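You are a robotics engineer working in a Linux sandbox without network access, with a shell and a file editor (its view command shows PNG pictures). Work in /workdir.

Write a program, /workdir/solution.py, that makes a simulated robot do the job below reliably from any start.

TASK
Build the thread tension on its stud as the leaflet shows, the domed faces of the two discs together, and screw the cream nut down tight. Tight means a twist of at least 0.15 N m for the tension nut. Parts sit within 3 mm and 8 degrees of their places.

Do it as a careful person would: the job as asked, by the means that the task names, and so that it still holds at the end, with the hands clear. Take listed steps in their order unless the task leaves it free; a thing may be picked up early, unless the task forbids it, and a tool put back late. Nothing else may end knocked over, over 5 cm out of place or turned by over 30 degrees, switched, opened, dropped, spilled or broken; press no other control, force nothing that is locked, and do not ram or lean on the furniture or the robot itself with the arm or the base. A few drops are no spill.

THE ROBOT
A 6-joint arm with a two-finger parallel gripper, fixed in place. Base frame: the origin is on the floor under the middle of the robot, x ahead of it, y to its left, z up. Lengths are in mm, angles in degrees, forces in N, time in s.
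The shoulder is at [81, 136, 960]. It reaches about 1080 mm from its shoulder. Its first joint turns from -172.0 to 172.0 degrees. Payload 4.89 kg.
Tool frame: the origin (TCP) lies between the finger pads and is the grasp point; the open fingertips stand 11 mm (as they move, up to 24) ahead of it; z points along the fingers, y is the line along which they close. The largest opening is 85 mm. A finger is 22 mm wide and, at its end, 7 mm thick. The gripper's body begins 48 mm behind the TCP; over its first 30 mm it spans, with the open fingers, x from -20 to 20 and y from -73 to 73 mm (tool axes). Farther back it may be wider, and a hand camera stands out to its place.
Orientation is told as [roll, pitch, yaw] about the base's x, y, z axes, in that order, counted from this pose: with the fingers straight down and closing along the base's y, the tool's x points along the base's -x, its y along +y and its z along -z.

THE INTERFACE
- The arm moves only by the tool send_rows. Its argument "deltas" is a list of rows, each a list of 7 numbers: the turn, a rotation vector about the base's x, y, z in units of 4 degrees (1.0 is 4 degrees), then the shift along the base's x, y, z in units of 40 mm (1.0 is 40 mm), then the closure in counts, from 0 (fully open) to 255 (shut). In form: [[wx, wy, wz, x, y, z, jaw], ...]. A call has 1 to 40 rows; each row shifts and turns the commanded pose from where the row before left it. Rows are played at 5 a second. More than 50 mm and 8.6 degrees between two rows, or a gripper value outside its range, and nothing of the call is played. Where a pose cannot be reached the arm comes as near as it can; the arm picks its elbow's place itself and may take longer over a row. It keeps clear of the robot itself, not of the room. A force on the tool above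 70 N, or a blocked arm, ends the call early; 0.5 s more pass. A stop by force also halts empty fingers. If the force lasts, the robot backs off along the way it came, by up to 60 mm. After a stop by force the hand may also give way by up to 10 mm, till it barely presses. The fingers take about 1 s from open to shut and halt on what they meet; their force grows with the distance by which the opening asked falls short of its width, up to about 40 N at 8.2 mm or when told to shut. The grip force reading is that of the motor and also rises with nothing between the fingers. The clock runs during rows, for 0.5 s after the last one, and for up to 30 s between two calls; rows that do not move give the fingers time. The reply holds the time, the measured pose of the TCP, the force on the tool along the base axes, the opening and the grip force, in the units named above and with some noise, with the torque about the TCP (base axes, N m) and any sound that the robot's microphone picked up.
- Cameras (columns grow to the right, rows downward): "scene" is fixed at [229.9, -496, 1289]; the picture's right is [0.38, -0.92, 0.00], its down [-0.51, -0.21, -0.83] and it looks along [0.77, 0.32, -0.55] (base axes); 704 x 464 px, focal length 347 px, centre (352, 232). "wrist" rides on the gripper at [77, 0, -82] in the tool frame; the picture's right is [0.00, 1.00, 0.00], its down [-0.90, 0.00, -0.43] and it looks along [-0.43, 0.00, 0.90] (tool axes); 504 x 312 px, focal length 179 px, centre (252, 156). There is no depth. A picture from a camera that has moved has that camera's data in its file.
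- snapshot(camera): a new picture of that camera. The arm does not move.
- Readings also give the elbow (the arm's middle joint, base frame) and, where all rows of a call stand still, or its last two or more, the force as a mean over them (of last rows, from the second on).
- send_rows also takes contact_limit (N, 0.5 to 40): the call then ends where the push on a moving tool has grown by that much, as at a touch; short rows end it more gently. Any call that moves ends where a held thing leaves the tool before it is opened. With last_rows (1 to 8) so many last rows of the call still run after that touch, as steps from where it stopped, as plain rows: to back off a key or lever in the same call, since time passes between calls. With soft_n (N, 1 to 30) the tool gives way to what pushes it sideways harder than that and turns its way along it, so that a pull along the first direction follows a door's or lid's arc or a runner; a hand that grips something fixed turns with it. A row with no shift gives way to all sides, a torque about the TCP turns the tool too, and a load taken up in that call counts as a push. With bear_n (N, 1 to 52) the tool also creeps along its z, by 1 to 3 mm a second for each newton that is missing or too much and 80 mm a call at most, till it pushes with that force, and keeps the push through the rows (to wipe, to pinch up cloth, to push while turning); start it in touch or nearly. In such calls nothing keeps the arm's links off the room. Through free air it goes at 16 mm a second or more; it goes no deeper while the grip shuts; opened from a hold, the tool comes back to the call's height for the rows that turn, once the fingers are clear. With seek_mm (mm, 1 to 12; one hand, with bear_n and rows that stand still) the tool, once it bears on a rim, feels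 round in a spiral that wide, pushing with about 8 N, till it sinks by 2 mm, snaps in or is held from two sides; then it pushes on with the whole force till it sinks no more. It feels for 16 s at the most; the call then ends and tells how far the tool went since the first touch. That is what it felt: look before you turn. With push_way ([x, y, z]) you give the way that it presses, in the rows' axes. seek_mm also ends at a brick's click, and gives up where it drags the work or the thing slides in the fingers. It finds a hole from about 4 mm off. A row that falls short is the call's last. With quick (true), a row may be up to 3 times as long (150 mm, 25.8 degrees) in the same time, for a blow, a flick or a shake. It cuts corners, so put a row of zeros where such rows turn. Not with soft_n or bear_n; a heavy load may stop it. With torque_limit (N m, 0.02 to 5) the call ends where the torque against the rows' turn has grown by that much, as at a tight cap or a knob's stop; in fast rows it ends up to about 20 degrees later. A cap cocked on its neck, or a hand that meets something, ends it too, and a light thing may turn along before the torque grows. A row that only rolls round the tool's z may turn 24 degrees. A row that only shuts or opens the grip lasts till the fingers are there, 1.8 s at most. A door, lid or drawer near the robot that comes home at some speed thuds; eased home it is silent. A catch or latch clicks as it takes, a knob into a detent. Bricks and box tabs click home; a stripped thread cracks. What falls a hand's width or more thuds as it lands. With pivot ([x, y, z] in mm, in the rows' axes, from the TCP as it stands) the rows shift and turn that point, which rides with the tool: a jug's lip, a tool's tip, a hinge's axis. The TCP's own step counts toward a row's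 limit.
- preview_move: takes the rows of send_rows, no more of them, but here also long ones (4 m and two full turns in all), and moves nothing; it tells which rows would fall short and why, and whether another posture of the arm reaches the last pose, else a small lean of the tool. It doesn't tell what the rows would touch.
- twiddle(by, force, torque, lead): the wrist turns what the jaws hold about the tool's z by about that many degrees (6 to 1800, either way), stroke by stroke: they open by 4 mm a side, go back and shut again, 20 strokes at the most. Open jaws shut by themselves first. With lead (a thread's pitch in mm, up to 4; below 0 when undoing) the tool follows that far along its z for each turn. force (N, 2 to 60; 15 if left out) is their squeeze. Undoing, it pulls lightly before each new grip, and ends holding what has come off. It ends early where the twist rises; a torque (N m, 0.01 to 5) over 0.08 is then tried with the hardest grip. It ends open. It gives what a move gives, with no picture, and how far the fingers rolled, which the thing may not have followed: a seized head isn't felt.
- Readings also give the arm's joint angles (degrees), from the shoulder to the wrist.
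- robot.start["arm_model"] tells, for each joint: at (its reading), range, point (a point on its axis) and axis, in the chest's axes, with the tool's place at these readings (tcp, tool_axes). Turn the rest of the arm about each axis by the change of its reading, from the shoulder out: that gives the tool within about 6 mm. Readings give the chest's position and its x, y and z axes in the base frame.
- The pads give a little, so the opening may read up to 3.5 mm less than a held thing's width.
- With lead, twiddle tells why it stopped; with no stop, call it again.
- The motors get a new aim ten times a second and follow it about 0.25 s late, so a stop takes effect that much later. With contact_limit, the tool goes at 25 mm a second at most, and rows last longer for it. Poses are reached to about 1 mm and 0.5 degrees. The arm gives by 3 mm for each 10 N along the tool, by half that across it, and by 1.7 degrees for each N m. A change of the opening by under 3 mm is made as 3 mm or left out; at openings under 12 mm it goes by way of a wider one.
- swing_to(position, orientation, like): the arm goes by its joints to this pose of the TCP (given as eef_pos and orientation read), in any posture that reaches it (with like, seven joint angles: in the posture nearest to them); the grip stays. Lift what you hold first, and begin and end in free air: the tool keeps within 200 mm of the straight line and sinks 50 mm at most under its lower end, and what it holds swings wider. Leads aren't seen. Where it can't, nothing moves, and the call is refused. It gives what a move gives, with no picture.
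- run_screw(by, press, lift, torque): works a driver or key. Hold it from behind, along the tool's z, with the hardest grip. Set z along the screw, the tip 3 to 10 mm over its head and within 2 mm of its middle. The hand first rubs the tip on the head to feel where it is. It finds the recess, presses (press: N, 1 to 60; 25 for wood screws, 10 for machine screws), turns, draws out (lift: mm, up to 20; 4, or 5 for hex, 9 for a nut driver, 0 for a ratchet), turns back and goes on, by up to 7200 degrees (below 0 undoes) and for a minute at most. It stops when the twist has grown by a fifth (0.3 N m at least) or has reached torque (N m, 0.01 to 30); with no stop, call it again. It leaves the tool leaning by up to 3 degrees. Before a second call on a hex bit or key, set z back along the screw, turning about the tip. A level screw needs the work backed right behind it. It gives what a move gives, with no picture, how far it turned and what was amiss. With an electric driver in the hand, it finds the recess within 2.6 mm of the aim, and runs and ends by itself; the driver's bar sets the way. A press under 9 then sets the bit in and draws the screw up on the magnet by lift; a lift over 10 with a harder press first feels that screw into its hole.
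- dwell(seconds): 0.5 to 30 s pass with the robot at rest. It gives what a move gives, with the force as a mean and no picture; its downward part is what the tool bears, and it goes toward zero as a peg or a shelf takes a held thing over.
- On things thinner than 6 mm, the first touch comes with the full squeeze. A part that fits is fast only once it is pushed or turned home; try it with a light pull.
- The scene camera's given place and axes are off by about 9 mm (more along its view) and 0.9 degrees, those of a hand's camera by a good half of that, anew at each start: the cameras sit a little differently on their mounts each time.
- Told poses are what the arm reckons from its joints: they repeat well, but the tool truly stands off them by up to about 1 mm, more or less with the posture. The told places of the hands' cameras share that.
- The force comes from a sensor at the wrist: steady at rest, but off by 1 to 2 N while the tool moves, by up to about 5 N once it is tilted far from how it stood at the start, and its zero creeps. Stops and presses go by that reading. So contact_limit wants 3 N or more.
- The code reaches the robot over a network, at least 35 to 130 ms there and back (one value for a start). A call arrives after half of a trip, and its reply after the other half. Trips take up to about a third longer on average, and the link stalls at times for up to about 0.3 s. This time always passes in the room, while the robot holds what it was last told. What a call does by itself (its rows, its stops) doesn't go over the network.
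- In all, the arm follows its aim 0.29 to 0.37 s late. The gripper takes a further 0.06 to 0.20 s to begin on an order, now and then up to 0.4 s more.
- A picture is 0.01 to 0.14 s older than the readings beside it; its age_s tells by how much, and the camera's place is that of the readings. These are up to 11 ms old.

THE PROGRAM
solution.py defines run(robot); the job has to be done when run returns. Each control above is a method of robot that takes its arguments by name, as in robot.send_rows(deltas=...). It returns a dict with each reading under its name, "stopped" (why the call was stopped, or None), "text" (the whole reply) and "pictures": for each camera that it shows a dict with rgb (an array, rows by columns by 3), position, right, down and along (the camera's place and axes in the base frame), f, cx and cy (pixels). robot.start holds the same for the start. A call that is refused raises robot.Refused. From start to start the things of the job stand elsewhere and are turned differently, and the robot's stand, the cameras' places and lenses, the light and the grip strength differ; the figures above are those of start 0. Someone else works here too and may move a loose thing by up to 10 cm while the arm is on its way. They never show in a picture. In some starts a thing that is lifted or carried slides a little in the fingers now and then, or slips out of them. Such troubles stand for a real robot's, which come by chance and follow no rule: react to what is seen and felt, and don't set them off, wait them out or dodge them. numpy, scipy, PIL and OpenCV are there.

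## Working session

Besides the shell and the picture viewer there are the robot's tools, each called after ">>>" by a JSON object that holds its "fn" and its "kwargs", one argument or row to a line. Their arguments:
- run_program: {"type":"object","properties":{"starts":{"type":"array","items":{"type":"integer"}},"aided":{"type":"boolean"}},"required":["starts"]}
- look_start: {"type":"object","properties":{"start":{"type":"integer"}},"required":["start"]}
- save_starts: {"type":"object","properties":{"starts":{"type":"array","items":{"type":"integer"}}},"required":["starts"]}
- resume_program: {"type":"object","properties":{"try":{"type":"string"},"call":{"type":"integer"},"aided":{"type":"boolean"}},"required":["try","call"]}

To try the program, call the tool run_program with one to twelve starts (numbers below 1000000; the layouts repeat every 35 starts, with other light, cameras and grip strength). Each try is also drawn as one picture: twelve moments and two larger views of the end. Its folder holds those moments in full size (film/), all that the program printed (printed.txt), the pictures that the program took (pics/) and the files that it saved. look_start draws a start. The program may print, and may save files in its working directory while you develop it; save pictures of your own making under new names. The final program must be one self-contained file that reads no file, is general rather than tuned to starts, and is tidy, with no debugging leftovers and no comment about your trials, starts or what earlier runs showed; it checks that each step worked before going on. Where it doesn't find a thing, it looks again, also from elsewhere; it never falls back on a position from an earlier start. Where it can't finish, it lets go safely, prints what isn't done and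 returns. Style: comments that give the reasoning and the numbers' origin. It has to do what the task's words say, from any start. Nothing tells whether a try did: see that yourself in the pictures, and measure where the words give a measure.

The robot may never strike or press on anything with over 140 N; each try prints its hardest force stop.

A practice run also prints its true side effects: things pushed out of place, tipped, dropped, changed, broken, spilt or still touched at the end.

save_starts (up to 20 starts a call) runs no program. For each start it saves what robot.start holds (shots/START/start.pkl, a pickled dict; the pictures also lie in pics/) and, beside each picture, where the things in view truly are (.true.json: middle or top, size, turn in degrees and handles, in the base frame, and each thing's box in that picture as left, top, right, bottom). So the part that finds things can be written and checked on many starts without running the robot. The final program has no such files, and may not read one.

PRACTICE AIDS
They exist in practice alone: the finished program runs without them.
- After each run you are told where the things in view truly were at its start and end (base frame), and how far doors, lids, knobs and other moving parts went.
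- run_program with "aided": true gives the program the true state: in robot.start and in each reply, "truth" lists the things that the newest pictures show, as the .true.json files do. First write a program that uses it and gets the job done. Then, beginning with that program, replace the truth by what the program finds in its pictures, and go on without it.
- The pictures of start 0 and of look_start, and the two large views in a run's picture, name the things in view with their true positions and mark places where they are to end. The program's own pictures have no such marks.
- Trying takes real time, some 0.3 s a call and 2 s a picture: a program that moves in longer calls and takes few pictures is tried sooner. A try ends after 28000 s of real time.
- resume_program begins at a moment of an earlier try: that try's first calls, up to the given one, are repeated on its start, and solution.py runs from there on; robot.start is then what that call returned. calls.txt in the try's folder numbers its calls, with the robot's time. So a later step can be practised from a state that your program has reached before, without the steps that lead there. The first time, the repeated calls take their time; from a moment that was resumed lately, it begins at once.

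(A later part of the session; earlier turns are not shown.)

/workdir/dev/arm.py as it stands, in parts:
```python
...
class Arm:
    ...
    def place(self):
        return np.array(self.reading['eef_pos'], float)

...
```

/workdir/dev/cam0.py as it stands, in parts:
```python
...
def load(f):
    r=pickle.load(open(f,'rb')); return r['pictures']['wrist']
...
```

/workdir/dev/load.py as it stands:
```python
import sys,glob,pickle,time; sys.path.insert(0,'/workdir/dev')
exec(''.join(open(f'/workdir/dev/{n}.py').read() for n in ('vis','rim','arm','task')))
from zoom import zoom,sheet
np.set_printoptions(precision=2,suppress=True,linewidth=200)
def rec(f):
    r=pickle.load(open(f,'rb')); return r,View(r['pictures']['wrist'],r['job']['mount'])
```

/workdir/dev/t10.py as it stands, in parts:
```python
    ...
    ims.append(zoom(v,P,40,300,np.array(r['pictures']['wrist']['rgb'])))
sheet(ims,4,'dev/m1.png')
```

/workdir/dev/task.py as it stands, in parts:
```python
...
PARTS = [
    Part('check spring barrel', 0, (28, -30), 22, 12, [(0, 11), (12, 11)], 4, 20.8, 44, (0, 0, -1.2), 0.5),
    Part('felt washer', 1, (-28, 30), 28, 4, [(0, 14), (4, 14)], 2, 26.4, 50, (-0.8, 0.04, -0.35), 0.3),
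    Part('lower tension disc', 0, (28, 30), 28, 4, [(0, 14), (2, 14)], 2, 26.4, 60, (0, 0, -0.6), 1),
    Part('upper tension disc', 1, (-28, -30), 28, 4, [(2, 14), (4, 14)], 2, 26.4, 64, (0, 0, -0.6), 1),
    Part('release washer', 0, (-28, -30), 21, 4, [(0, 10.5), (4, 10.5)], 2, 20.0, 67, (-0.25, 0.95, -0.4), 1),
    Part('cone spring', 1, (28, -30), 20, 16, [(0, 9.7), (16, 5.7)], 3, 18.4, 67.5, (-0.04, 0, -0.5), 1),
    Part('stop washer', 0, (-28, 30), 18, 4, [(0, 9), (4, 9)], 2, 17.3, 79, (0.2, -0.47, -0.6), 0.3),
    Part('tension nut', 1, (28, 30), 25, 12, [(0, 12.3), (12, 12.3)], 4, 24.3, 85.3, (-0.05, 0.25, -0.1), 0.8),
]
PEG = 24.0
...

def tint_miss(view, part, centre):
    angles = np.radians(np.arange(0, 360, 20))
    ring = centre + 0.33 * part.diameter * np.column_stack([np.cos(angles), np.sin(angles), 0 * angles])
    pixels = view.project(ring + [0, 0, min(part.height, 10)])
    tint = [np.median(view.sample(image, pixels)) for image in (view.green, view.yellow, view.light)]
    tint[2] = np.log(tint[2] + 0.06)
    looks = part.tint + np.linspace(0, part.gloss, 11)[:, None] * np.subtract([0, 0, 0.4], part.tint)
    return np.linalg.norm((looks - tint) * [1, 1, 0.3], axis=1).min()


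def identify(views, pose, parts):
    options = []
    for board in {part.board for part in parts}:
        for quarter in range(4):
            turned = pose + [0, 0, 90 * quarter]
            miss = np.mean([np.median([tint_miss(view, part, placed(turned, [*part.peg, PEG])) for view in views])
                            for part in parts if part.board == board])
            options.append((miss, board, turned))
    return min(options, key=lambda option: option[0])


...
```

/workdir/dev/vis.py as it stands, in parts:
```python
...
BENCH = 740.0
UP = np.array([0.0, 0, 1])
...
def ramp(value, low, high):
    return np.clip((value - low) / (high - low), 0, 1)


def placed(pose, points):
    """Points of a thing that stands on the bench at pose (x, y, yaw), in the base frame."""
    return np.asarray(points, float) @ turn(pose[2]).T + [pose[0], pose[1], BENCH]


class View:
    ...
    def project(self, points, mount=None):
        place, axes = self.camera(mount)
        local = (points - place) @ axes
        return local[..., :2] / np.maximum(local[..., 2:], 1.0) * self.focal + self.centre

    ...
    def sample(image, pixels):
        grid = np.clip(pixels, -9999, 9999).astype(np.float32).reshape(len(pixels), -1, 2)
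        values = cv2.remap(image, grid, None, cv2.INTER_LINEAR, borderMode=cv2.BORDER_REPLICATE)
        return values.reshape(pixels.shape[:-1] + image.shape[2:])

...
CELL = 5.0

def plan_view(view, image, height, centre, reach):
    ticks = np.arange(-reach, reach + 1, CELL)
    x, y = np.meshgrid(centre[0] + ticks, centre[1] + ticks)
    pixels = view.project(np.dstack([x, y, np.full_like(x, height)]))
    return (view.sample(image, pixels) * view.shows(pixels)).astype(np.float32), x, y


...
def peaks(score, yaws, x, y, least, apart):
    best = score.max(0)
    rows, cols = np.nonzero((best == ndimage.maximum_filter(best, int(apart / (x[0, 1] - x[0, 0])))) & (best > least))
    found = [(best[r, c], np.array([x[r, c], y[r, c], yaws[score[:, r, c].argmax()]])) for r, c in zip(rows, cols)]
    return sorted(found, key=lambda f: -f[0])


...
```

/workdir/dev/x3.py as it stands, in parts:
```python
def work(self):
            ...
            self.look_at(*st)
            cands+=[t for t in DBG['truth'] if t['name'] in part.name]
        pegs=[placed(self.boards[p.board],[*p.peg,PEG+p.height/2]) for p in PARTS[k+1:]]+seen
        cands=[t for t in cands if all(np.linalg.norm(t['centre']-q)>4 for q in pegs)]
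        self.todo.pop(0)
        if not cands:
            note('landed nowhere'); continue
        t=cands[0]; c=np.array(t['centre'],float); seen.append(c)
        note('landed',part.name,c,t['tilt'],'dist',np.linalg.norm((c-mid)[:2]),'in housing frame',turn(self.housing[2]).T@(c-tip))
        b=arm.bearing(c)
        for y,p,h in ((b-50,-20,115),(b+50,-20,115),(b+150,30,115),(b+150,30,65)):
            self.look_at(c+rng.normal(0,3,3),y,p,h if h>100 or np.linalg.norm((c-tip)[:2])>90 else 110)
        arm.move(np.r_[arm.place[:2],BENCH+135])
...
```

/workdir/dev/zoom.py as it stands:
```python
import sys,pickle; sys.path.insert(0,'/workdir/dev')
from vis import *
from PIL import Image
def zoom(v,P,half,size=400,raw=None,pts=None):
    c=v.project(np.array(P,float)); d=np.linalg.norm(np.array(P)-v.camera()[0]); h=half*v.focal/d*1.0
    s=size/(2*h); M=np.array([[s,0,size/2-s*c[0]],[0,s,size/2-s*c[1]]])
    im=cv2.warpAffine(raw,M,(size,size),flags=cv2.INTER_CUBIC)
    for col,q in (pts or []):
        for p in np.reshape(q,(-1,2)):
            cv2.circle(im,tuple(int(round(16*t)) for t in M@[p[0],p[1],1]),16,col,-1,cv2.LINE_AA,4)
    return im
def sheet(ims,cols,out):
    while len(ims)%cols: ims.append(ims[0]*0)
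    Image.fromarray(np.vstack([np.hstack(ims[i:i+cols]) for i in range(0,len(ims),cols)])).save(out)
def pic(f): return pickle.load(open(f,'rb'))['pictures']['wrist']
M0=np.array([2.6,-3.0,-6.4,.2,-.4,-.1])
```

>>> {"fn": "run_program", "kwargs": {
  "starts": [23,25,27,28,29,30],
  "aided": true
}}

```text
start 23: the program ran to its end; ended at 351 s after 241 calls; force stops 0; side effects: none; picture: runs/018_start23/film.png
truly, at the start (base frame, mm): check spring barrel middle [245.0, 615.0, 770.0], turned -91.0 degrees; felt washer middle [377.0, 885.0, 766.0], turned -89.0 degrees; tension disc middle [305.0, 614.0, 766.0], turned -91.0 degrees; tension disc middle [317.0, 884.0, 766.0], turned -89.0 degrees; release washer middle [246.0, 671.0, 766.0], turned -91.0 degrees; cone spring middle [317.0, 828.0, 772.0], turned -89.0 degrees; stop washer middle [306.0, 670.0, 766.0], turned -91.0 degrees; tension nut middle [377.0, 829.0, 770.0], turned -89.0 degrees; peg board middle [276.0, 643.0, 754.0], turned -91.0 degrees; yellow lead middle [324.0, 290.0, 743.0]
truly, at the end (base frame, mm): 
Done.

start 25: the program ran to its end; ended at 357 s after 265 calls; force stops 0; side effects: none; picture: runs/018_start25/film.png
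truly, at the start (base frame, mm): check spring barrel middle [289.0, 486.0, 770.0], turned -112.0 degrees; felt washer middle [392.0, 880.0, 766.0], turned -89.0 degrees; tension disc middle [344.0, 463.0, 766.0], turned -112.0 degrees; tension disc middle [332.0, 879.0, 766.0], turned -89.0 degrees; release washer middle [310.0, 538.0, 766.0], turned -112.0 degrees; cone spring middle [332.0, 823.0, 772.0], turned -89.0 degrees; stop washer middle [366.0, 515.0, 766.0], turned -112.0 degrees; tension nut middle [392.0, 824.0, 770.0], turned -89.0 degrees; peg board middle [327.0, 500.0, 754.0], turned -112.0 degrees; yellow lead middle [324.0, 290.0, 743.0]; yellow plug middle [457.0, 345.0, 748.0], turned -90.0 degrees
truly, at the end (base frame, mm): check spring barrel middle [303.0, 516.0, 760.0], turned -111.0 degrees; tension nut middle [265.0, 983.0, 746.0], turned 145.0 degrees; thumb nut middle [348.0, 1002.0, 770.0], turned -90.0 degrees; peg board middle [362.0, 853.0, 754.0], turned -89.0 degrees; return spring middle [348.0, 1057.0, 789.0], turned -90.0 degrees; ram middle [438.0, 1027.0, 794.0], turned -90.0 degrees; peg board middle [348.0, 1085.0, 754.0], turned -90.0 degrees; ball knob middle [270.0, 1120.0, 755.0], turned -90.0 degrees; thumb nut middle [348.0, 1113.0, 770.0], turned -90.0 degrees; pivot pin middle [438.0, 1085.0, 769.0], turned -90.0 degrees; pin rack middle [438.0, 1085.0, 758.0], turned -90.0 degrees; return spring middle [348.0, 1169.0, 789.0], turned -90.0 degrees; lower die middle [438.0, 1143.0, 775.0], turned -90.0 degrees; edge fence middle [523.0, 1050.0, 753.0], turned -90.0 degrees; leaflet middle [557.0, 645.0, 873.0], turned -92.0 degrees; peg board middle [327.0, 500.0, 754.0], turned -112.0 degrees
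Done.

start 27: the program ran to its end; ended at 352 s after 261 calls; force stops 0; side effects: none; picture: runs/018_start27/film.png
truly, at the start (base frame, mm): check spring barrel middle [451.0, -431.0, 770.0], turned 173.0 degrees; felt washer middle [821.0, -458.0, 766.0], turned 171.0 degrees; tension disc middle [443.0, -491.0, 766.0], turned 173.0 degrees; tension disc middle [830.0, -399.0, 766.0], turned 171.0 degrees; release washer middle [506.0, -438.0, 766.0], turned 173.0 degrees; cone spring middle [774.0, -390.0, 772.0], turned 171.0 degrees; stop washer middle [499.0, -498.0, 766.0], turned 173.0 degrees; tension nut middle [765.0, -449.0, 770.0], turned 171.0 degrees; peg board middle [475.0, -464.0, 754.0], turned 173.0 degrees; leaflet middle [541.0, -695.0, 873.0], turned 178.0 degrees; yellow plug middle [295.0, -557.0, 748.0], turned 180.0 degrees; yellow lead middle [240.0, -424.0, 743.0]
truly, at the end (base frame, mm): check spring barrel middle [580.0, -446.0, 750.0], turned -172.0 degrees; felt washer middle [727.0, -493.0, 742.0], turned -145.0 degrees; tension disc middle [465.0, -475.0, 756.0], turned 171.0 degrees; tension disc middle [813.0, -437.0, 756.0], turned -166.0 degrees; release washer middle [557.0, -454.0, 742.0], turned -179.0 degrees; cone spring middle [725.0, -458.0, 749.0], turned -36.0 degrees; stop washer middle [553.0, -576.0, 742.0], turned -124.0 degrees; tension nut middle [761.0, -568.0, 746.0], turned 175.0 degrees; peg board middle [797.0, -424.0, 754.0], turned 171.0 degrees; peg board middle [475.0, -464.0, 754.0], turned 173.0 degrees; leaflet middle [541.0, -695.0, 873.0], turned 178.0 degrees; thumb nut middle [951.0, -448.0, 770.0], turned 180.0 degrees; ram middle [977.0, -538.0, 794.0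], turned -180.0 degrees; return spring middle [1007.0, -448.0, 789.0], turned 180.0 degrees; pivot pin middle [1035.0, -538.0, 769.0], turned 180.0 degrees; edge fence middle [1000.0, -623.0, 753.0], turned 180.0 degrees
Done.

start 28: the program ran to its end; ended at 348 s after 241 calls; force stops 0; side effects: none; picture: runs/018_start28/film.png
truly, at the start (base frame, mm): check spring barrel middle [275.0, 556.0, 770.0], turned -94.0 degrees; felt washer middle [387.0, 915.0, 766.0], turned -86.0 degrees; tension disc middle [334.0, 551.0, 766.0], turned -94.0 degrees; tension disc middle [327.0, 911.0, 766.0], turned -86.0 degrees; release washer middle [279.0, 612.0, 766.0], turned -94.0 degrees; cone spring middle [332.0, 855.0, 772.0], turned -86.0 degrees; stop washer middle [338.0, 607.0, 766.0], turned -94.0 degrees; tension nut middle [391.0, 860.0, 770.0], turned -86.0 degrees; peg board middle [307.0, 582.0, 754.0], turned -94.0 degrees; yellow lead middle [324.0, 340.0, 743.0]
truly, at the end (base frame, mm): felt washer middle [349.0, 773.0, 742.0], turned -74.0 degrees; tension disc middle [363.0, 669.0, 750.0], turned -80.0 degrees; tension disc middle [353.0, 797.0, 744.0], turned 46.0 degrees; release washer middle [335.0, 684.0, 742.0], turned -120.0 degrees; cone spring middle [368.0, 784.0, 752.0], turned -77.0 degrees; stop washer middle [324.0, 662.0, 742.0], turned -116.0 degrees; tension nut middle [397.0, 815.0, 746.0], turned -82.0 degrees; peg board middle [359.0, 885.0, 754.0], turned -86.0 degrees; peg board middle [306.0, 581.0, 754.0], turned -94.0 degrees; leaflet middle [591.0, 774.0, 873.0], turned -91.0 degrees; thumb nut middle [348.0, 1051.0, 770.0], turned -90.0 degrees; return spring middle [348.0,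 1107.0, 789.0], turned -90.0 degrees; peg board middle [348.0, 1135.0, 754.0], turned -90.0 degrees; pin rack middle [438.0, 1135.0, 758.0], turned -90.0 degrees; edge fence middle [523.0, 1100.0, 753.0], turned -90.0 degrees; thumb nut middle [348.0, 1163.0, 770.0], turned -90.0 degrees
Done.

start 29: the program ran to its end; ended at 337 s after 240 calls; force stops 0; side effects: tension spring on the floor; tension stop on the floor; picture: runs/018_start29/film.png
truly, at the start (base frame, mm): check spring barrel middle [567.0, -337.0, 770.0], turned 179.0 degrees; felt washer middle [932.0, -384.0, 766.0], turned 180.0 degrees; tension disc middle [566.0, -397.0, 766.0], turned 179.0 degrees; tension disc middle [932.0, -324.0, 766.0], turned 180.0 degrees; release washer middle [623.0, -338.0, 766.0], turned 179.0 degrees; cone spring middle [876.0, -323.0, 772.0], turned 180.0 degrees; tension nut middle [876.0, -383.0, 770.0], turned 180.0 degrees; blue plug middle [285.0, -499.0, 747.0], turned 180.0 degrees; yellow plug middle [335.0, -507.0, 748.0], turned -180.0 degrees; yellow lead middle [390.0, -374.0, 743.0]; yellow plug middle [445.0, -507.0, 748.0], turned 180.0 degrees
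truly, at the end (base frame, mm): 
Done.

start 30: the program ran to its end; ended at 275 s after 193 calls; force stops 0; side effects: none; picture: runs/018_start30/film.png
truly, at the start (base frame, mm): check spring barrel middle [547.0, -314.0, 770.0], turned -175.0 degrees; felt washer middle [897.0, -419.0, 766.0], turned 173.0 degrees; tension disc middle [553.0, -374.0, 766.0], turned -175.0 degrees; tension disc middle [904.0, -360.0, 766.0], turned 173.0 degrees; release washer middle [603.0, -309.0, 766.0], turned -175.0 degrees; cone spring middle [849.0, -353.0, 772.0], turned 173.0 degrees; stop washer middle [608.0, -369.0, 766.0], turned -175.0 degrees; tension nut middle [841.0, -412.0, 770.0], turned 173.0 degrees; peg board middle [578.0, -342.0, 754.0], turned -175.0 degrees; yellow lead middle [340.0, -374.0, 743.0]; yellow plug middle [395.0, -507.0, 748.0], turned 180.0 degrees
truly, at the end (base frame, mm): 
Not finished: no grip
```

```bash
cd /workdir; for d in runs/018*; do echo == $d; grep -E "^landed|^drop|left the tool|no grip" $d/log.txt | sed 's/in housing frame/H/' | awk '/^drop/{p=$(NF-1)" "$NF; next} {print substr($0,1,150), "|", p}'; done; tail -12 runs/018_start30/log.txt | cut -c1-220
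```

```text
== runs/018_start23
landed check spring barrel [349. 636. 750.] 90 dist 27.68 H [-34.01  39.47 -76.  ] | 60 None
landed felt washer [392. 769. 742.] 0 dist 9.83 H [ 98.79  -4.15 -84.  ] | 60 None
landed nowhere | 70 None
landed upper tension disc [357. 809. 756.] 180 dist 17.84 H [138.95  30.66 -70.  ] | 60 None
landed release washer [344. 704. 742.] 180 dist 38.83 H [ 34.02  44.15 -84.  ] | 60 None
landed cone spring [322. 869. 762.] 111 dist 90.88 H [199.12  65.38 -64.  ] | 60 None
landed stop washer [331. 670. 756.] 0 dist 2.35 H [  0.08  57.31 -70.  ] | 30 None
landed nowhere | 60 None
== runs/018_start25
landed check spring barrel [307. 517. 760.] 0 dist 7.67 H [-153.37   81.75  -66.  ] | 30 None
landed felt washer [434. 798. 754.] 84 dist 44.23 H [127.55 -45.43 -72.  ] | 70 None
landed lower tension disc [295. 623. 742.] 0 dist 85.53 H [-47.36  93.68 -84.  ] | -10 None
landed upper tension disc [362. 780. 742.] 0 dist 32.11 H [109.6   26.58 -84.  ] | 60 None
  > no grip 192.5 [309.5, 537.3, 784.9] [0.0, 29.8, -148.0] F [-0.2, 0.7, 0.7] w 34.9 0.0 stopped in row 4: the force on the tool changed by as much a | 60 None
landed release washer [319. 604. 742.] 0 dist 29.79 H [-66.37  69.69 -84.  ] | 30 None
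landed cone spring [407. 733. 748.] 111 dist 67.72 H [ 62.57 -18.39 -78.  ] | 60 None
landed stop washer [442. 615. 742.] 0 dist 85.4 H [-55.45 -53.32 -84.  ] | 70 None
landed tension nut [265. 983. 746.] 180 dist 288.02 H [312.66 123.45 -80.  ] | -10 None
== runs/018_start27
landed check spring barrel [ 580. -446.  750.] 90 dist 27.83 H [-40.19  41.51 -76.  ] | -10 None
landed felt washer [ 727. -493.  742.] 0 dist 25.65 H [106.64  -6.02 -84.  ] | 60 None
landed lower tension disc [ 465. -475.  756.] 0 dist 13.94 H [-155.29   12.92  -70.  ] | -10 None
landed upper tension disc [ 813. -437.  756.] 180 dist 31.55 H [192.84  49.67 -70.  ] | 70 None
landed release washer [ 557. -454.  742.] 180 dist 29.31 H [-63.21  33.59 -84.  ] | 70 None
landed cone spring [ 725. -458.  749.] 95 dist 33.09 H [104.77  28.99 -77.  ] | 30 None
landed stop washer [ 553. -576.  742.] 0 dist 85.01 H [-67.65 -88.4  -84.  ] | 60 None
landed tension nut [ 709. -534.  746.] 180 dist 71.37 H [ 88.5  -46.96 -80.  ] | 70 None
== runs/018_start28
landed check spring barrel [368. 652. 748.] 168 dist 48.71 H [-68.02  19.41 -78.  ] | 70 None
landed nowhere | -10 None
landed nowhere | -10 None
landed upper tension disc [363. 669. 750.] 38 dist 107.62 H [-51.02  24.39 -76.  ] | -10 None
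landed release washer [335. 684. 742.] 0 dist 33.45 H [-35.98  52.37 -84.  ] | 60 None
landed cone spring [373. 790. 751.] 22 dist 41.22 H [ 69.97  14.24 -75.  ] | 30 None
landed stop washer [324. 662. 742.] 0 dist 34.89 H [-57.97  63.4  -84.  ] | -10 None
landed tension nut [397. 815. 746.] 0 dist 10.76 H [ 94.94  -9.79 -80.  ] | 30 None
== runs/018_start29
landed check spring barrel [ 706. -480.  746.] 180 dist 98.84 H [-64.18 -42.21 -80.  ] | 60 None
landed felt washer [ 849. -428.  742.] 180 dist 37.49 H [ 78.79   9.87 -84.  ] | 30 None
landed lower tension disc [ 667. -363.  742.] 0 dist 52.29 H [-103.25   74.76  -84.  ] | -10 None
landed upper tension disc [ 895. -352.  756.] 180 dist 6.6 H [124.75  85.9  -70.  ] | 30 None
landed release washer [ 647. -356.  756.] 0 dist 6.77 H [-123.25   81.75  -70.  ] | 30 None
landed cone spring [1048. 1167.    8.] 111 dist 1585.88 H [ 276.86 1604.98 -818.  ] | -10 None
landed nowhere | -10 None
landed nowhere | 60 None
== runs/018_start30
landed check spring barrel [ 635. -379.  760.] 0 dist 5.74 H [-84.99  58.37 -66.  ] | 30 None
landed felt washer [ 744. -437.  773.] 0 dist 5.77 H [ 24.08   0.51 -53.  ] | 30 None
landed nowhere | 60 None
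landed nowhere | 60 None
landed nowhere | -10 None
landed nowhere | 60 None
  > no grip 250.2 [607.3, -366.9, 786.5] [0.3, 30.1, 113.3] F [0.2, 0.6, 0.8] w 32.3 0.1 stopped in row 4: the force on the tool changed by as much as | 60 None
  > no grip 257.7 [607.4, -367.2, 786.3] [-0.4, 29.8, 113.4] F [0.4, 0.6, 0.9] w 32.3 0.2 stopped in row 3: the force on the tool changed by as much a | 60 None
  > no grip 265.1 [608.2, -367.4, 786.6] [0.0, 29.7, 113.6] F [-0.3, 1.8, 2.3] w 32.3 0.0 stopped in row 4: the force on the tool changed by as much a | 60 None
  > no grip 272.7 [607.8, -367.2, 786.3] [-0.5, 30.0, 113.3] F [0.6, 0.5, 0.4] w 32.3 0.2 stopped in row 3: the force on the tool changed by as much a | 60 None
pre stop washer 147.19 [ 0.   -0.25 -2.  ] 0.83 0.04 [ 608.22 -368.51  766.  ]
  > STOP 250.2 [607.3, -366.9, 786.5] [0.3, 30.1, 113.3] F [0.2, 0.6, 0.8] w 32.3 0.1 stopped in row 4: the force on the tool changed by as much as was asked; the commanded pose now lies on the row's line, as far along a
  > no grip 250.2 [607.3, -366.9, 786.5] [0.3, 30.1, 113.3] F [0.2, 0.6, 0.8] w 32.3 0.1 stopped in row 4: the force on the tool changed by as much as was asked; the commanded pose now lies on the row's line, as far alon
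pre stop washer 147.19 [ 0.5 -0.5 -2. ] 0.81 0.03 [ 608.22 -368.51  766.  ]
  > STOP 257.7 [607.4, -367.2, 786.3] [-0.4, 29.8, 113.4] F [0.4, 0.6, 0.9] w 32.3 0.2 stopped in row 3: the force on the tool changed by as much as was asked; the commanded pose now lies on the row's line, as far along 
  > no grip 257.7 [607.4, -367.2, 786.3] [-0.4, 29.8, 113.4] F [0.4, 0.6, 0.9] w 32.3 0.2 stopped in row 3: the force on the tool changed by as much as was asked; the commanded pose now lies on the row's line, as far alo
pre stop washer 147.19 [ 0.5  -0.25 -2.  ] 0.84 0.04 [ 608.22 -368.51  766.  ]
  > STOP 265.1 [608.2, -367.4, 786.6] [0.0, 29.7, 113.6] F [-0.3, 1.8, 2.3] w 32.3 0.0 stopped in row 4: the force on the tool changed by as much as was asked; the commanded pose now lies on the row's line, as far along 
  > no grip 265.1 [608.2, -367.4, 786.6] [0.0, 29.7, 113.6] F [-0.3, 1.8, 2.3] w 32.3 0.0 stopped in row 4: the force on the tool changed by as much as was asked; the commanded pose now lies on the row's line, as far alo
pre stop washer 147.19 [ 0.5 -0.5 -2. ] 0.83 0.03 [ 608.22 -368.51  766.  ]
  > STOP 272.7 [607.8, -367.2, 786.3] [-0.5, 30.0, 113.3] F [0.6, 0.5, 0.4] w 32.3 0.2 stopped in row 3: the force on the tool changed by as much as was asked; the commanded pose now lies on the row's line, as far along 
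  > no grip 272.7 [607.8, -367.2, 786.3] [-0.5, 30.0, 113.3] F [0.6, 0.5, 0.4] w 32.3 0.2 stopped in row 3: the force on the tool changed by as much as was asked; the commanded pose now lies on the row's line, as far alo
```

```bash
cd /workdir; grep -vE "^pre|> grip" runs/018_start28/log.txt | cut -c1-250 | sed -n 2,12p; cat > dev/t11.py <<'E'
exec(open('/workdir/dev/load.py').read())
fs=sorted(glob.glob('runs/018_start28/*.pkl'),key=lambda f:int(f.split('/')[-1].split('_')[0]))
for f in fs[15:32]:
    r=pickle.load(open(f,'rb')); print(f[-12:],r['arm']['eef_pos'],r['arm']['orientation'],len(r['truth']),[(t['name'][:6],t['centre'],t['tilt']) for t in r['truth'] if t['name'] in('felt washer','tension disc')])
E
python3 dev/t11.py
```

```text
drop check spring barrel [324.49 630.09 873.3 ] 70 None
landed check spring barrel [368. 652. 748.] 168 dist 48.71 in housing frame [-68.02  19.41 -78.  ]
drop felt washer [386.55 784.61 874.3 ] -10 None
landed nowhere
drop lower tension disc [369.27 664.85 873.7 ] -10 None
landed nowhere
drop upper tension disc [368.7  776.46 874.1 ] -10 None
landed upper tension disc [363. 669. 750.] 38 dist 107.62 in housing frame [-51.02  24.39 -76.  ]
drop release washer [320.86 653.69 873.7 ] 60 None
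landed release washer [335. 684. 742.] 0 dist 33.45 in housing frame [-35.98  52.37 -84.  ]
drop cone spring [344.   819.29 873.6 ] 30 None
/16_look.pkl [305.6, 602.5, 849.6] [0.1, 29.7, -145.2] 14 [('tensio', [334.0, 551.0, 766.0], 0), ('tensio', [327.0, 911.0, 766.0], 180)]
8/17_pre.pkl [384.8, 915.3, 814.6] [0.2, 30.1, -157.5] 15 [('felt w', [387.0, 915.0, 766.0], 0), ('tensio', [327.0, 911.0, 766.0], 180)]
/18_look.pkl [274.8, 745.2, 909.9] [0.2, 30.1, -140.5] 0 []
/19_look.pkl [273.3, 728.1, 939.6] [-0.2, 20.0, 179.9] 0 []
/20_look.pkl [297.1, 671.8, 910.3] [0.4, 10.0, 139.7] 0 []
/21_look.pkl [336.8, 783.6, 910.3] [0.2, -5.1, 69.5] 0 []
/22_look.pkl [319.5, 698.8, 999.6] [-0.3, 0.0, 69.6] 0 []
8/23_pre.pkl [331.6, 551.3, 814.9] [0.0, 29.9, -166.2] 0 []
/24_look.pkl [275.0, 745.6, 909.9] [-0.3, 30.1, -140.8] 0 []
/25_look.pkl [273.2, 726.9, 940.3] [0.4, 19.9, -180.0] 0 []
/26_look.pkl [296.9, 671.3, 910.2] [-0.1, 10.3, 139.5] 0 []
/27_look.pkl [336.2, 784.9, 909.7] [-0.2, -5.2, 69.7] 0 []
/28_look.pkl [319.6, 698.1, 1000.1] [0.2, -0.1, 69.7] 0 []
8/29_pre.pkl [324.5, 910.5, 814.5] [-0.3, 30.0, -157.6] 0 []
/30_look.pkl [275.3, 745.3, 909.6] [0.2, 30.4, -140.4] 16 [('felt w', [350.0, 774.0, 742.0], 180), ('tensio', [363.0, 669.0, 750.0], 38), ('tensio', [354.0, 797.0, 744.0], 9)]
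/31_look.pkl [273.3, 727.9, 940.3] [0.1, 20.0, 179.6] 16 [('felt w', [350.0, 774.0, 742.0], 180), ('tensio', [363.0, 669.0, 750.0], 38), ('tensio', [354.0, 797.0, 744.0], 9)]
/32_look.pkl [296.7, 671.0, 910.1] [-0.1, 9.9, 139.8] 15 [('felt w', [350.0, 774.0, 742.0], 180), ('tensio', [363.0, 669.0, 750.0], 38), ('tensio', [354.0, 797.0, 744.0], 9)]
```

View /workdir/runs/018_start30/film.png

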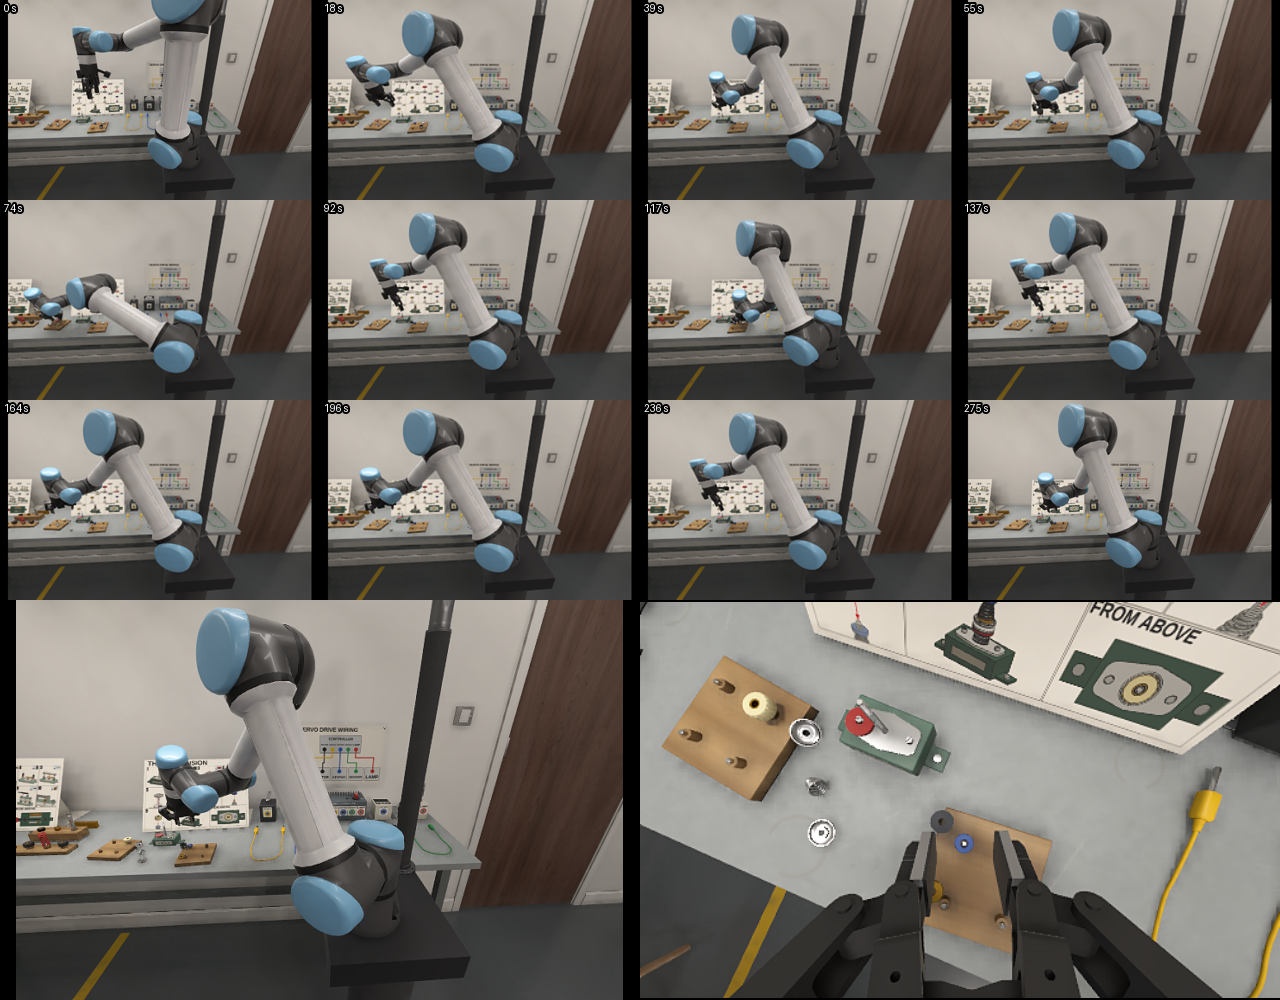

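```bash
cd /workdir; cat > dev/drops.py <<'E'
def drops(pattern='runs/018*'):
    out=[]
    for d in sorted(glob.glob(pattern)):
        fs=sorted(glob.glob(d+'/*.pkl'),key=lambda f:int(f.split('/')[-1].split('_')[0]))
        groups=[]; cur=[]
        for f in fs:
            if f.endswith('look.pkl'): cur.append(f)
            elif cur: groups.append(cur); cur=[]
        if cur: groups.append(cur)
        groups=[g for g in groups if len(g)>=5]
        L=[l for l in open(d+'/log.txt') if l.startswith('landed')]
        ref=groups[0]
        for k,(g,l) in enumerate(zip(groups[1:],L)):
            new=g[:5][::-1]
            c=t=None
            if 'nowhere' not in l:
                c=np.array(l[l.index('[')+1:l.index(']')].split(),float); t=int(l[l.index(']')+1:].split()[0])
            out.append(dict(run=d[5:],k=k,part=PARTS[k],ref=ref,new=new,close=g[5:9],c=c,tilt=t,first=groups[0]))
            ref=new
    return out
E
cat > dev/t12.py <<'E'
exec(open('/workdir/dev/load.py').read()); exec(open('/workdir/dev/drops.py').read())
ims=[]
for D in drops():
    if D['c'] is None or D['k'] not in (2,3,5) or D['c'][2]<700: continue
    for f in D['close']:
        r,v=rec(f); im=zoom(v,D['c'],26,160,np.array(r['pictures']['wrist']['rgb']))
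        cv2.putText(im,'%s k%d t%d'%(D['run'][-2:],D['k'],D['tilt']),(2,12),0,0.45,(255,0,0),1); ims.append(im)
sheet(ims,8,'dev/m1.png')
E
python3 dev/t12.py
```

```text
(no output)
```

View /workdir/dev/m1.png

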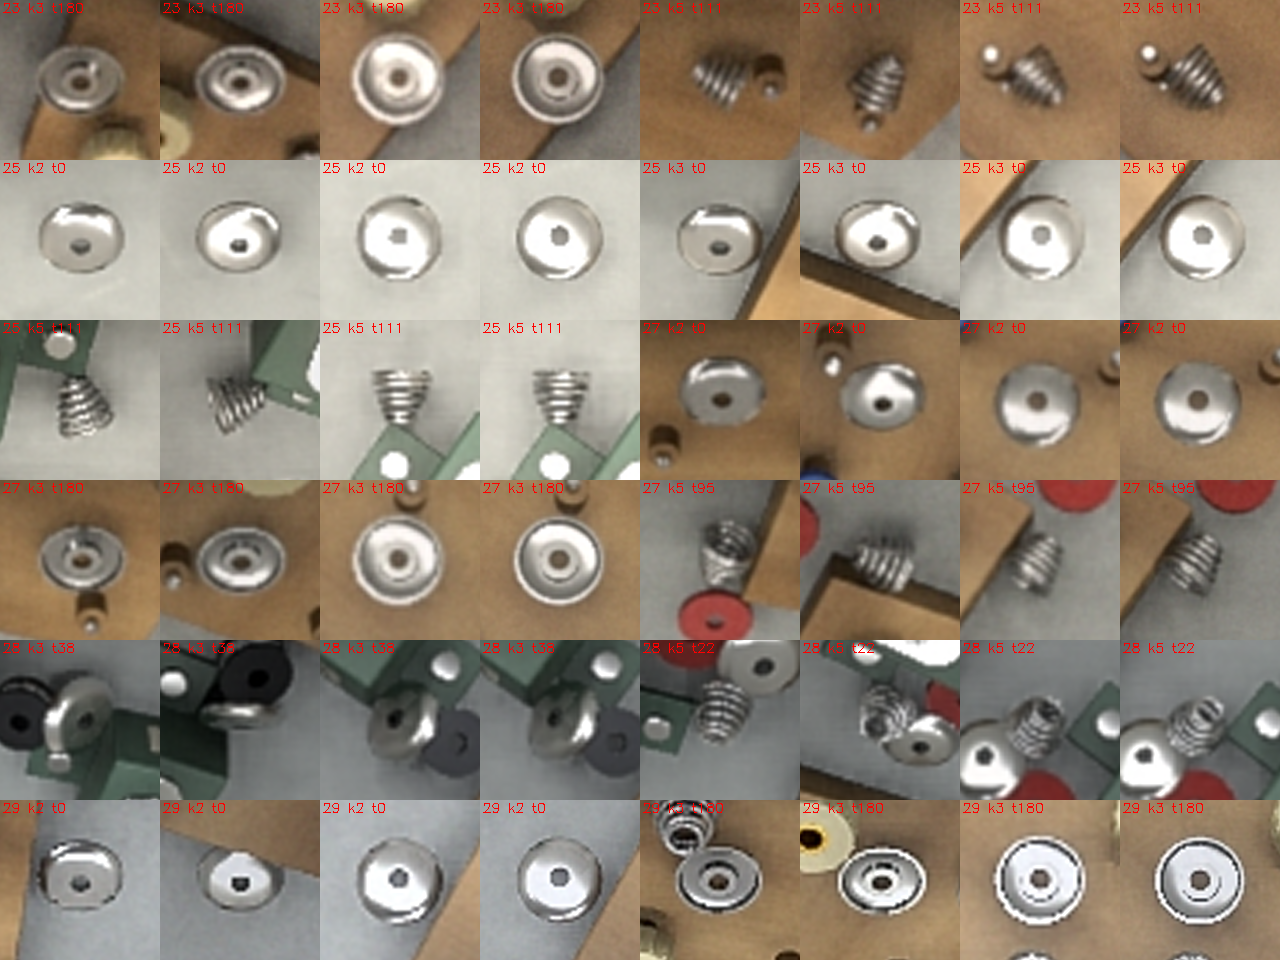

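```bash
cd /workdir; cat > dev/rim.py <<'E'


# ---------------------------------------------------------------- finding the round parts

def circle(axis, count):
    """Unit vectors evenly round an axis."""
    across = np.cross(axis, [0.6, 0.8, 0.01])
    across /= np.linalg.norm(across)
    angles = np.linspace(0, 2 * np.pi, count, endpoint=False)[:, None]
    return np.cos(angles) * across + np.sin(angles) * np.cross(axis, across)


def rims(part, centre, axis):
    """Points on the circles that bound a part."""
    return np.vstack([centre + up * axis + radius * circle(axis, 36) for up, radius in part.profile])


def silhouette(view, part, centre, axis):
    """Pixels evenly round a part's outline, with their outward directions."""
    hull = cv2.convexHull(view.project(rims(part, centre, axis)).astype(np.float32))[:, 0]
    hull = np.vstack([hull, hull[:1]])
    run = np.r_[0, np.cumsum(np.linalg.norm(np.diff(hull, axis=0), axis=1))]
    marks = np.linspace(0, run[-1], 48, endpoint=False)
    pixels = np.column_stack([np.interp(marks, run, hull[:, k]) for k in (0, 1)])
    along = np.roll(pixels, -1, 0) - np.roll(pixels, 1, 0)
    outward = np.column_stack([along[:, 1], -along[:, 0]])
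    return pixels, outward / (np.linalg.norm(outward, axis=1, keepdims=True) + 1e-9)


def rim_scores(view, part, centre, axis, shifts):
    """For each shift of the part, how much of its outline lies along an edge in the picture (0 to 1)."""
    pixels, outward = silhouette(view, part, centre, axis)
    pixels = pixels + (view.project(centre + shifts) - view.project(centre))[:, None]
    along = outward[:, ::-1] * [1, -1]

    def step(way):
        return np.linalg.norm(view.sample(view.tone, pixels + way) - view.sample(view.tone, pixels - way), axis=-1)

    return np.tanh(np.maximum(step(outward) - step(along), 0) / 0.3).mean(1)


def grid(reach, cell, heights=(0,)):
    ticks = np.arange(-reach, reach + cell / 2, cell)
    return np.array([[x, y, z] for x in ticks for y in ticks for z in heights], float)


def best_shift(views, part, centre, axis, shifts):
    score = np.mean([rim_scores(view, part, centre, axis, shifts) for view in views], 0)
    return score.max(), centre + shifts[score.argmax()], axis


def fit_rim(views, part, centre, reach, axis=UP):
    """The score and the middle of a part whose height and axis are known."""
    centre = best_shift(views, part, centre, axis, grid(reach, 0.75))[1]
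    return best_shift(views, part, centre, axis, grid(0.75, 0.25))[:2]


def tipped(axis, degrees, count):
    """Directions all round an axis, at an angle from it."""
    return list(np.cos(np.radians(degrees)) * axis + np.sin(np.radians(degrees)) * circle(axis, count))


def fit_pose(views, part, guess):
    """The score, middle and axis of a part that may lie any way up, within 7 mm of a guess."""
    axes = [UP, -UP] + [axis for tilt in range(22, 160, 22) for axis in tipped(UP, tilt, 12)]
    coarse = grid(7.5, 1.5, np.arange(-6, 7, 2))
    fits = []
    for fit in sorted((best_shift(views, part, guess, axis, coarse) for axis in axes), key=lambda f: -f[0])[:6]:
        for angle, cell in ((10, 1), (10, 1), (5, 0.5), (5, 0.5), (2.5, 0.5)):
            _, centre, axis = fit
            fine = grid(cell, cell, (-cell, 0, cell))
            fit = max((best_shift(views, part, centre, near, fine) for near in [axis] + tipped(axis, angle, 6)),
                      key=lambda f: f[0])
        fits.append(fit)
    return max(fits, key=lambda f: f[0])


def tint_miss(view, part, centre, axis=UP):
    """How far the colour of a part's upper face is from what it should be; glare may wash it toward white."""
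    pixels = view.project(centre + min(part.height / 2, 4) * UP + 0.33 * part.diameter * circle(axis, 18))
    green, yellow, light = (np.median(view.sample(image, pixels)) for image in (view.green, view.yellow, view.light))
    looks = part.tint + np.linspace(0, part.gloss, 11)[:, None] * np.subtract([0, 0, 0.4], part.tint)
    return np.linalg.norm((looks - [green, yellow, np.log(light + 0.06)]) * [1, 1, 0.3], axis=1).min()


def changes(old, new, known):
    """Where a picture differs from an earlier one from the same place (0 to 1), but for the known changes."""
    corners = np.array([[x, y, BENCH] for x, y in ((-60, -60), (60, -60), (60, 60), (-60, 60))], float)
    sight = new.axes[:, 2]
    corners[:, :2] += (new.place + sight * (BENCH - new.place[2]) / sight[2])[:2]
    warp = cv2.getPerspectiveTransform(*(view.project(corners).astype(np.float32) for view in (old, new)))
    before, after = (cv2.GaussianBlur(view.tone, (0, 0), 0.8) for view in (old, new))
    before = cv2.warpPerspective(before, warp, after.shape[1::-1], borderMode=cv2.BORDER_REPLICATE)
    before += np.median(after - before, axis=(0, 1))
    window = np.ones((3, 3))
    beyond = np.maximum(after - cv2.dilate(before, window), cv2.erode(before, window) - after).max(2)
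    change = ramp(beyond, 0.03, 0.12)
    for points in known:
        hull = cv2.convexHull(np.round(new.project(points)).astype(np.int32))
        cv2.fillConvexPoly(change, hull, 0)
        cv2.polylines(change, [hull], True, 0, 3)
    return change


def spot_changes(old_views, new_views, known, middle, size):
    """Places, best first, where the new pictures agree that something of about this size has turned up."""
    maps = [changes(old, new, known) for old, new in zip(old_views, new_views)]
    heights = BENCH + np.arange(2.0, 40, 4)
    score = []
    for height in heights:
        total, count = 0, 0
        for view, change in zip(new_views, maps):
            plan, x, y = plan_view(view, change, height, middle, 500, 2.5)
            total, count = total + np.sqrt(cv2.GaussianBlur(plan, (0, 0), size / 10)), count + (plan_view(view, 1 + 0 * change, height, middle, 500, 2.5)[0])
        score.append(total / np.maximum(count, 2.5))
    return peaks(np.array(score), heights, x, y, 0.12, 30)
E
python3 - <<'E'
s=open('/workdir/dev/vis.py').read()
s=s.replace("def plan_view(view, image, height, centre, reach):\n    ticks = np.arange(-reach, reach + 1, CELL)","def plan_view(view, image, height, centre, reach, cell=CELL):\n    ticks = np.arange(-reach, reach + 1, cell)")
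open('/workdir/dev/vis.py','w').write(s)
s=open('/workdir/dev/task.py').read()
a=s.index("def tint_miss"); b=s.index("def identify")
s=s[:a]+s[b:]
s=s.replace("[(0, 11), (12, 11)]","[(-6, 11), (6, 11)]").replace("[(0, 14), (4, 14)]","[(-2, 14), (2, 14)]").replace("[(0, 14), (2, 14)]","[(-2, 14), (0, 14)]").replace("[(2, 14), (4, 14)]","[(0, 14), (2, 14)]").replace("[(0, 10.5), (4, 10.5)]","[(-2, 10.5), (2, 10.5)]").replace("[(0, 9.7), (16, 5.7)]","[(-8, 9.7), (8, 5.7)]").replace("[(0, 9), (4, 9)]","[(-2, 9), (2, 9)]").replace("[(0, 12.3), (12, 12.3)]","[(-6, 12.3), (6, 12.3)]")
open('/workdir/dev/task.py','w').write(s)
E
cat > dev/t13.py <<'E'
exec(open('/workdir/dev/load.py').read()); exec(open('/workdir/dev/drops.py').read())
out={}
for D in drops():
    part=D['part']
    R=[rec(f) for f in D['new']]; new=[v for r,v in R]; job=R[0][0]['job']
    old=[rec(f)[1] for f in D['ref']]
    for v in old: v.mount=job['mount']
    known=[rims(part,placed(job['boards'][part.board],[*part.peg,PEG+part.height/2]),UP)]
    t0=time.process_time()
    c=spot_changes(old,new,known,job['housing'],part.diameter)
    s='%s k%d t%s '%(D['run'],D['k'],D['tilt'])
    for sc,p in c[:3]: s+=' | %.2f %s'%(sc,(p-D['c']) if D['c'] is not None else p)
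    print(s,'%.1fs'%(time.process_time()-t0))
    out[D['run'],D['k']]=c
pickle.dump(out,open('dev/cands.pkl','wb'))
E
python3 dev/t13.py
```

```text
018_start23 k0 t90  | 1.14 [-0.69  1.69 -4.  ] | 0.80 [-100.69   -3.31    8.  ] | 0.75 [  1.81 469.19  16.  ] 1.8s
018_start23 k1 t0  | 0.98 [-1.19 -1.31  0.  ] | 0.71 [-18.69 103.69   8.  ] | 0.62 [-46.19 291.19  20.  ] 1.3s
018_start23 k2 tNone  | 0.78 [365.81 612.69 742.  ] | 0.50 [303.31 632.69 742.  ] | 0.49 [ 345.81 1045.19  774.  ] 1.3s
018_start23 k3 t180  | 0.96 [  3.81   6.19 -14.  ] | 0.66 [-41.19  63.69  -6.  ] | 0.62 [ -6.19 261.19  -2.  ] 1.2s
018_start23 k4 t180  | 0.99 [-0.69 -1.31  0.  ] | 0.71 [454.31 241.19  16.  ] | 0.67 [544.31 366.19  24.  ] 1.2s
018_start23 k5 t111  | 0.98 [  1.31   6.19 -16.  ] | 0.70 [481.31 301.19  -8.  ] | 0.69 [566.31 106.19 -20.  ] 1.3s
018_start23 k6 t0  | 0.97 [  2.31  -2.31 -14.  ] | 0.67 [557.31 317.69  -2.  ] | 0.67 [537.31 307.69   6.  ] 1.5s
018_start23 k7 tNone  | 0.99 [455.81 815.19 742.  ] | 0.68 [-14.19 685.19 742.  ] | 0.64 [380.81 812.69 754.  ] 1.5s
018_start25 k0 t0  | 0.81 [ -5.85  -1.58 -18.  ] | 0.53 [136.65 525.92  14.  ] | 0.53 [ 39.15 538.42  18.  ] 1.6s
018_start25 k1 t84  | 0.97 [  4.65   2.42 -12.  ] | 0.70 [-45.35  64.92   4.  ] | 0.62 [-75.35 339.92 -12.  ] 1.5s
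018_start25 k2 t0  | 0.86 [  48.65 -155.08    0.  ] | 0.85 [1.15 2.42 0.  ] | 0.60 [ 56.15 454.92  16.  ] 1.4s
018_start25 k3 t0  | 0.82 [-0.85 -2.08  0.  ] | 0.63 [-23.35  85.42  16.  ] | 0.57 [ -0.85 352.92   0.  ] 1.4s
018_start25 k4 t0  | 0.75 [-0.35  1.42  0.  ] | 0.61 [ 29.65 446.42  36.  ] | 0.58 [ 32.15 468.92  20.  ] 1.5s
018_start25 k5 t111  | 0.94 [ 1.65 -2.58 -2.  ] | 0.59 [-50.85 399.92  -2.  ] | 0.55 [-58.35 349.92   6.  ] 1.5s
018_start25 k6 t0  | 0.98 [-0.85  0.42  0.  ] | 0.64 [-95.85 430.42  28.  ] | 0.61 [-90.85 470.42  12.  ] 1.4s
018_start25 k7 t180  | 0.74 [ 126.15 -175.08   12.  ] | 0.54 [ 88.65 157.42  -4.  ] | 0.51 [ 83.65 117.42  24.  ] 1.4s
018_start27 k0 t90  | 0.98 [ 5.34  1.14 -8.  ] | 0.85 [-109.66   13.64   12.  ] | 0.63 [540.34  -1.36  24.  ] 1.4s
018_start27 k1 t0  | 0.80 [0.84 0.64 0.  ] | 0.61 [ 393.34 -276.86   24.  ] | 0.59 [80.84 48.14 12.  ] 1.5s
018_start27 k2 t0  | 0.96 [ 0.34  0.14 -2.  ] | 0.66 [ 655.34 -337.36  -10.  ] | 0.61 [655.34  35.14  22.  ] 1.4s
018_start27 k3 t180  | 0.96 [-2.66  2.14  2.  ] | 0.74 [ 2.34 42.14 -2.  ] | 0.52 [217.34 -12.86  22.  ] 1.5s
018_start27 k4 t180  | 0.98 [-1.66  1.64  0.  ] | 0.73 [500.84   4.14  24.  ] | 0.63 [-34.16  14.14  20.  ] 1.5s
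018_start27 k5 t95  | 0.89 [-4.66  8.14 -7.  ] | 0.67 [395.34  13.14  29.  ] | 0.66 [ 392.84 -331.86   21.  ] 1.5s
018_start27 k6 t0  | 0.98 [2.34 1.14 0.  ] | 0.77 [514.84 118.64  12.  ] | 0.61 [567.34 243.64  24.  ] 1.4s
018_start27 k7 t180  | 0.99 [-1.16  1.64 -4.  ] | 0.73 [41.34 86.64  8.  ] | 0.62 [-146.16  419.14   32.  ] 1.4s
018_start28 k0 t168  | 1.00 [-3.18  0.55 -6.  ] | 0.79 [-95.68 -79.45   6.  ] | 0.59 [-18.18 448.05  30.  ] 1.5s
018_start28 k1 tNone  | 0.97 [347.32 772.55 742.  ] | 0.74 [382.32 900.05 754.  ] | 0.52 [ 349.82 1122.55  762.  ] 1.5s
018_start28 k2 tNone  | 0.86 [362.32 667.55 746.  ] | 0.69 [337.32 570.05 758.  ] | 0.63 [ -5.18 692.55 742.  ] 1.4s
018_start28 k3 t38  | 0.88 [-13.18 128.55  -8.  ] | 0.83 [-15.68 433.55  24.  ] | 0.82 [-13.18 478.55  -8.  ] 1.4s
018_start28 k4 t0  | 0.99 [-0.18  1.05  0.  ] | 0.61 [ 12.32 448.55  32.  ] | 0.60 [ 19.82 531.05   0.  ] 1.4s
018_start28 k5 t22  | 0.89 [-3.18 -9.95 -5.  ] | 0.81 [-23.18 355.05  -9.  ] | 0.75 [ 34.32 430.05  15.  ] 1.4s
018_start28 k6 t0  | 0.97 [-1.68  0.55  0.  ] | 0.73 [563.32 423.05  28.  ] | 0.60 [528.32 493.05  20.  ] 1.5s
018_start28 k7 t0  | 0.99 [-2.18 -2.45 -4.  ] | 0.59 [-44.68 322.55   4.  ] | 0.49 [ 95.32 392.55  -4.  ] 1.4s
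018_start29 k0 t180  | 1.00 [1.7  2.18 0.  ] | 0.90 [-120.8   137.18   12.  ] | 0.57 [444.2   82.18  12.  ] 1.4s
018_start29 k1 t180  | 0.97 [-1.3   0.18  0.  ] | 0.57 [66.2  42.68 12.  ] | 0.48 [346.2   20.18   0.  ] 1.3s
018_start29 k2 t0  | 0.98 [-6.8   2.68  0.  ] | 0.71 [-81.8  -37.32  16.  ] | 0.56 [525.7  -44.82   0.  ] 1.3s
018_start29 k3 t180  | 0.81 [-4.8   1.68  6.  ] | 0.71 [20.2  31.68  2.  ] | 0.55 [375.2  -63.32  -6.  ] 1.3s
018_start29 k4 t0  | 0.97 [-1.8   0.68 -6.  ] | 0.64 [538.2  -49.32 -10.  ] | 0.58 [498.2  -39.32   6.  ] 1.3s
018_start29 k5 t111  | 0.60 [   79.7  -1559.82   770.  ] | 0.58 [  157.2  -1574.82   734.  ] | 0.58 [  222.2  -1327.32   750.  ] 1.3s
018_start29 k6 tNone  | 0.58 [ 912.7  -937.82  754.  ] | 0.57 [ 897.7  -890.32  778.  ] | 0.53 [1020.2  -882.82  742.  ] 1.3s
018_start29 k7 tNone  | 0.99 [ 980.2  -477.82  742.  ] | 0.61 [ 857.7  -377.82  758.  ] | 0.51 [1202.7  -405.32  742.  ] 1.3s
018_start30 k0 t0  | 1.13 [-10.08   4.02  -6.  ] | 0.68 [472.42 -23.48  10.  ] | 0.67 [-70.08  69.02  -2.  ] 1.3s
018_start30 k1 t0  | 0.96 [ 0.92 -0.48 -7.  ] | 0.74 [138.42  24.52 -19.  ] | 0.74 [ 410.92 -227.98    1.  ] 1.3s
018_start30 k2 tNone  | 0.91 [ 747.42 -317.48  742.  ] | 0.61 [ 567.42 -367.48  754.  ] | 0.60 [1177.42 -409.98  742.  ] 1.3s
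018_start30 k3 tNone  | 0.83 [ 804.92 -404.98  742.  ] | 0.59 [ 892.42 -359.98  750.  ] | 0.54 [1174.92 -409.98  742.  ] 1.2s
018_start30 k4 tNone  | 0.72 [ 622.42 -314.98  762.  ] | 0.60 [ 899.92 -929.98  762.  ] | 0.59 [ 892.42 -907.48  770.  ] 1.2s
018_start30 k5 tNone  | 0.96 [ 769.92 -359.98  742.  ] | 0.67 [1104.92 -397.48  770.  ] | 0.58 [1142.42 -409.98  746.  ] 1.2s
```

```bash
cd /workdir; cat > dev/t14.py <<'E'
exec(open('/workdir/dev/load.py').read()); exec(open('/workdir/dev/drops.py').read())
ims=[]
for D in drops():
    if (D['run'][-2:],D['k']) not in (('23',3),('25',2),('25',7),('27',0)): continue
    part=D['part']
    R=[rec(f) for f in D['new']]; new=[v for r,v in R]; job=R[0][0]['job']
    old=[rec(f)[1] for f in D['ref']]
    for v in old: v.mount=job['mount']
    known=[rims(part,placed(job['boards'][part.board],[*part.peg,PEG+part.height/2]),UP)]
    for i in (0,2,4):
        ch=changes(old[i],new[i],known)[...,None]
        im=np.array(R[i][0]['pictures']['wrist']['rgb'])*(1-ch)+ch*[255,0,255]
        ims.append(im.astype(np.uint8))
sheet(ims,3,'dev/m1.png')
E
python3 dev/t14.py
```

```text
(no output)
```

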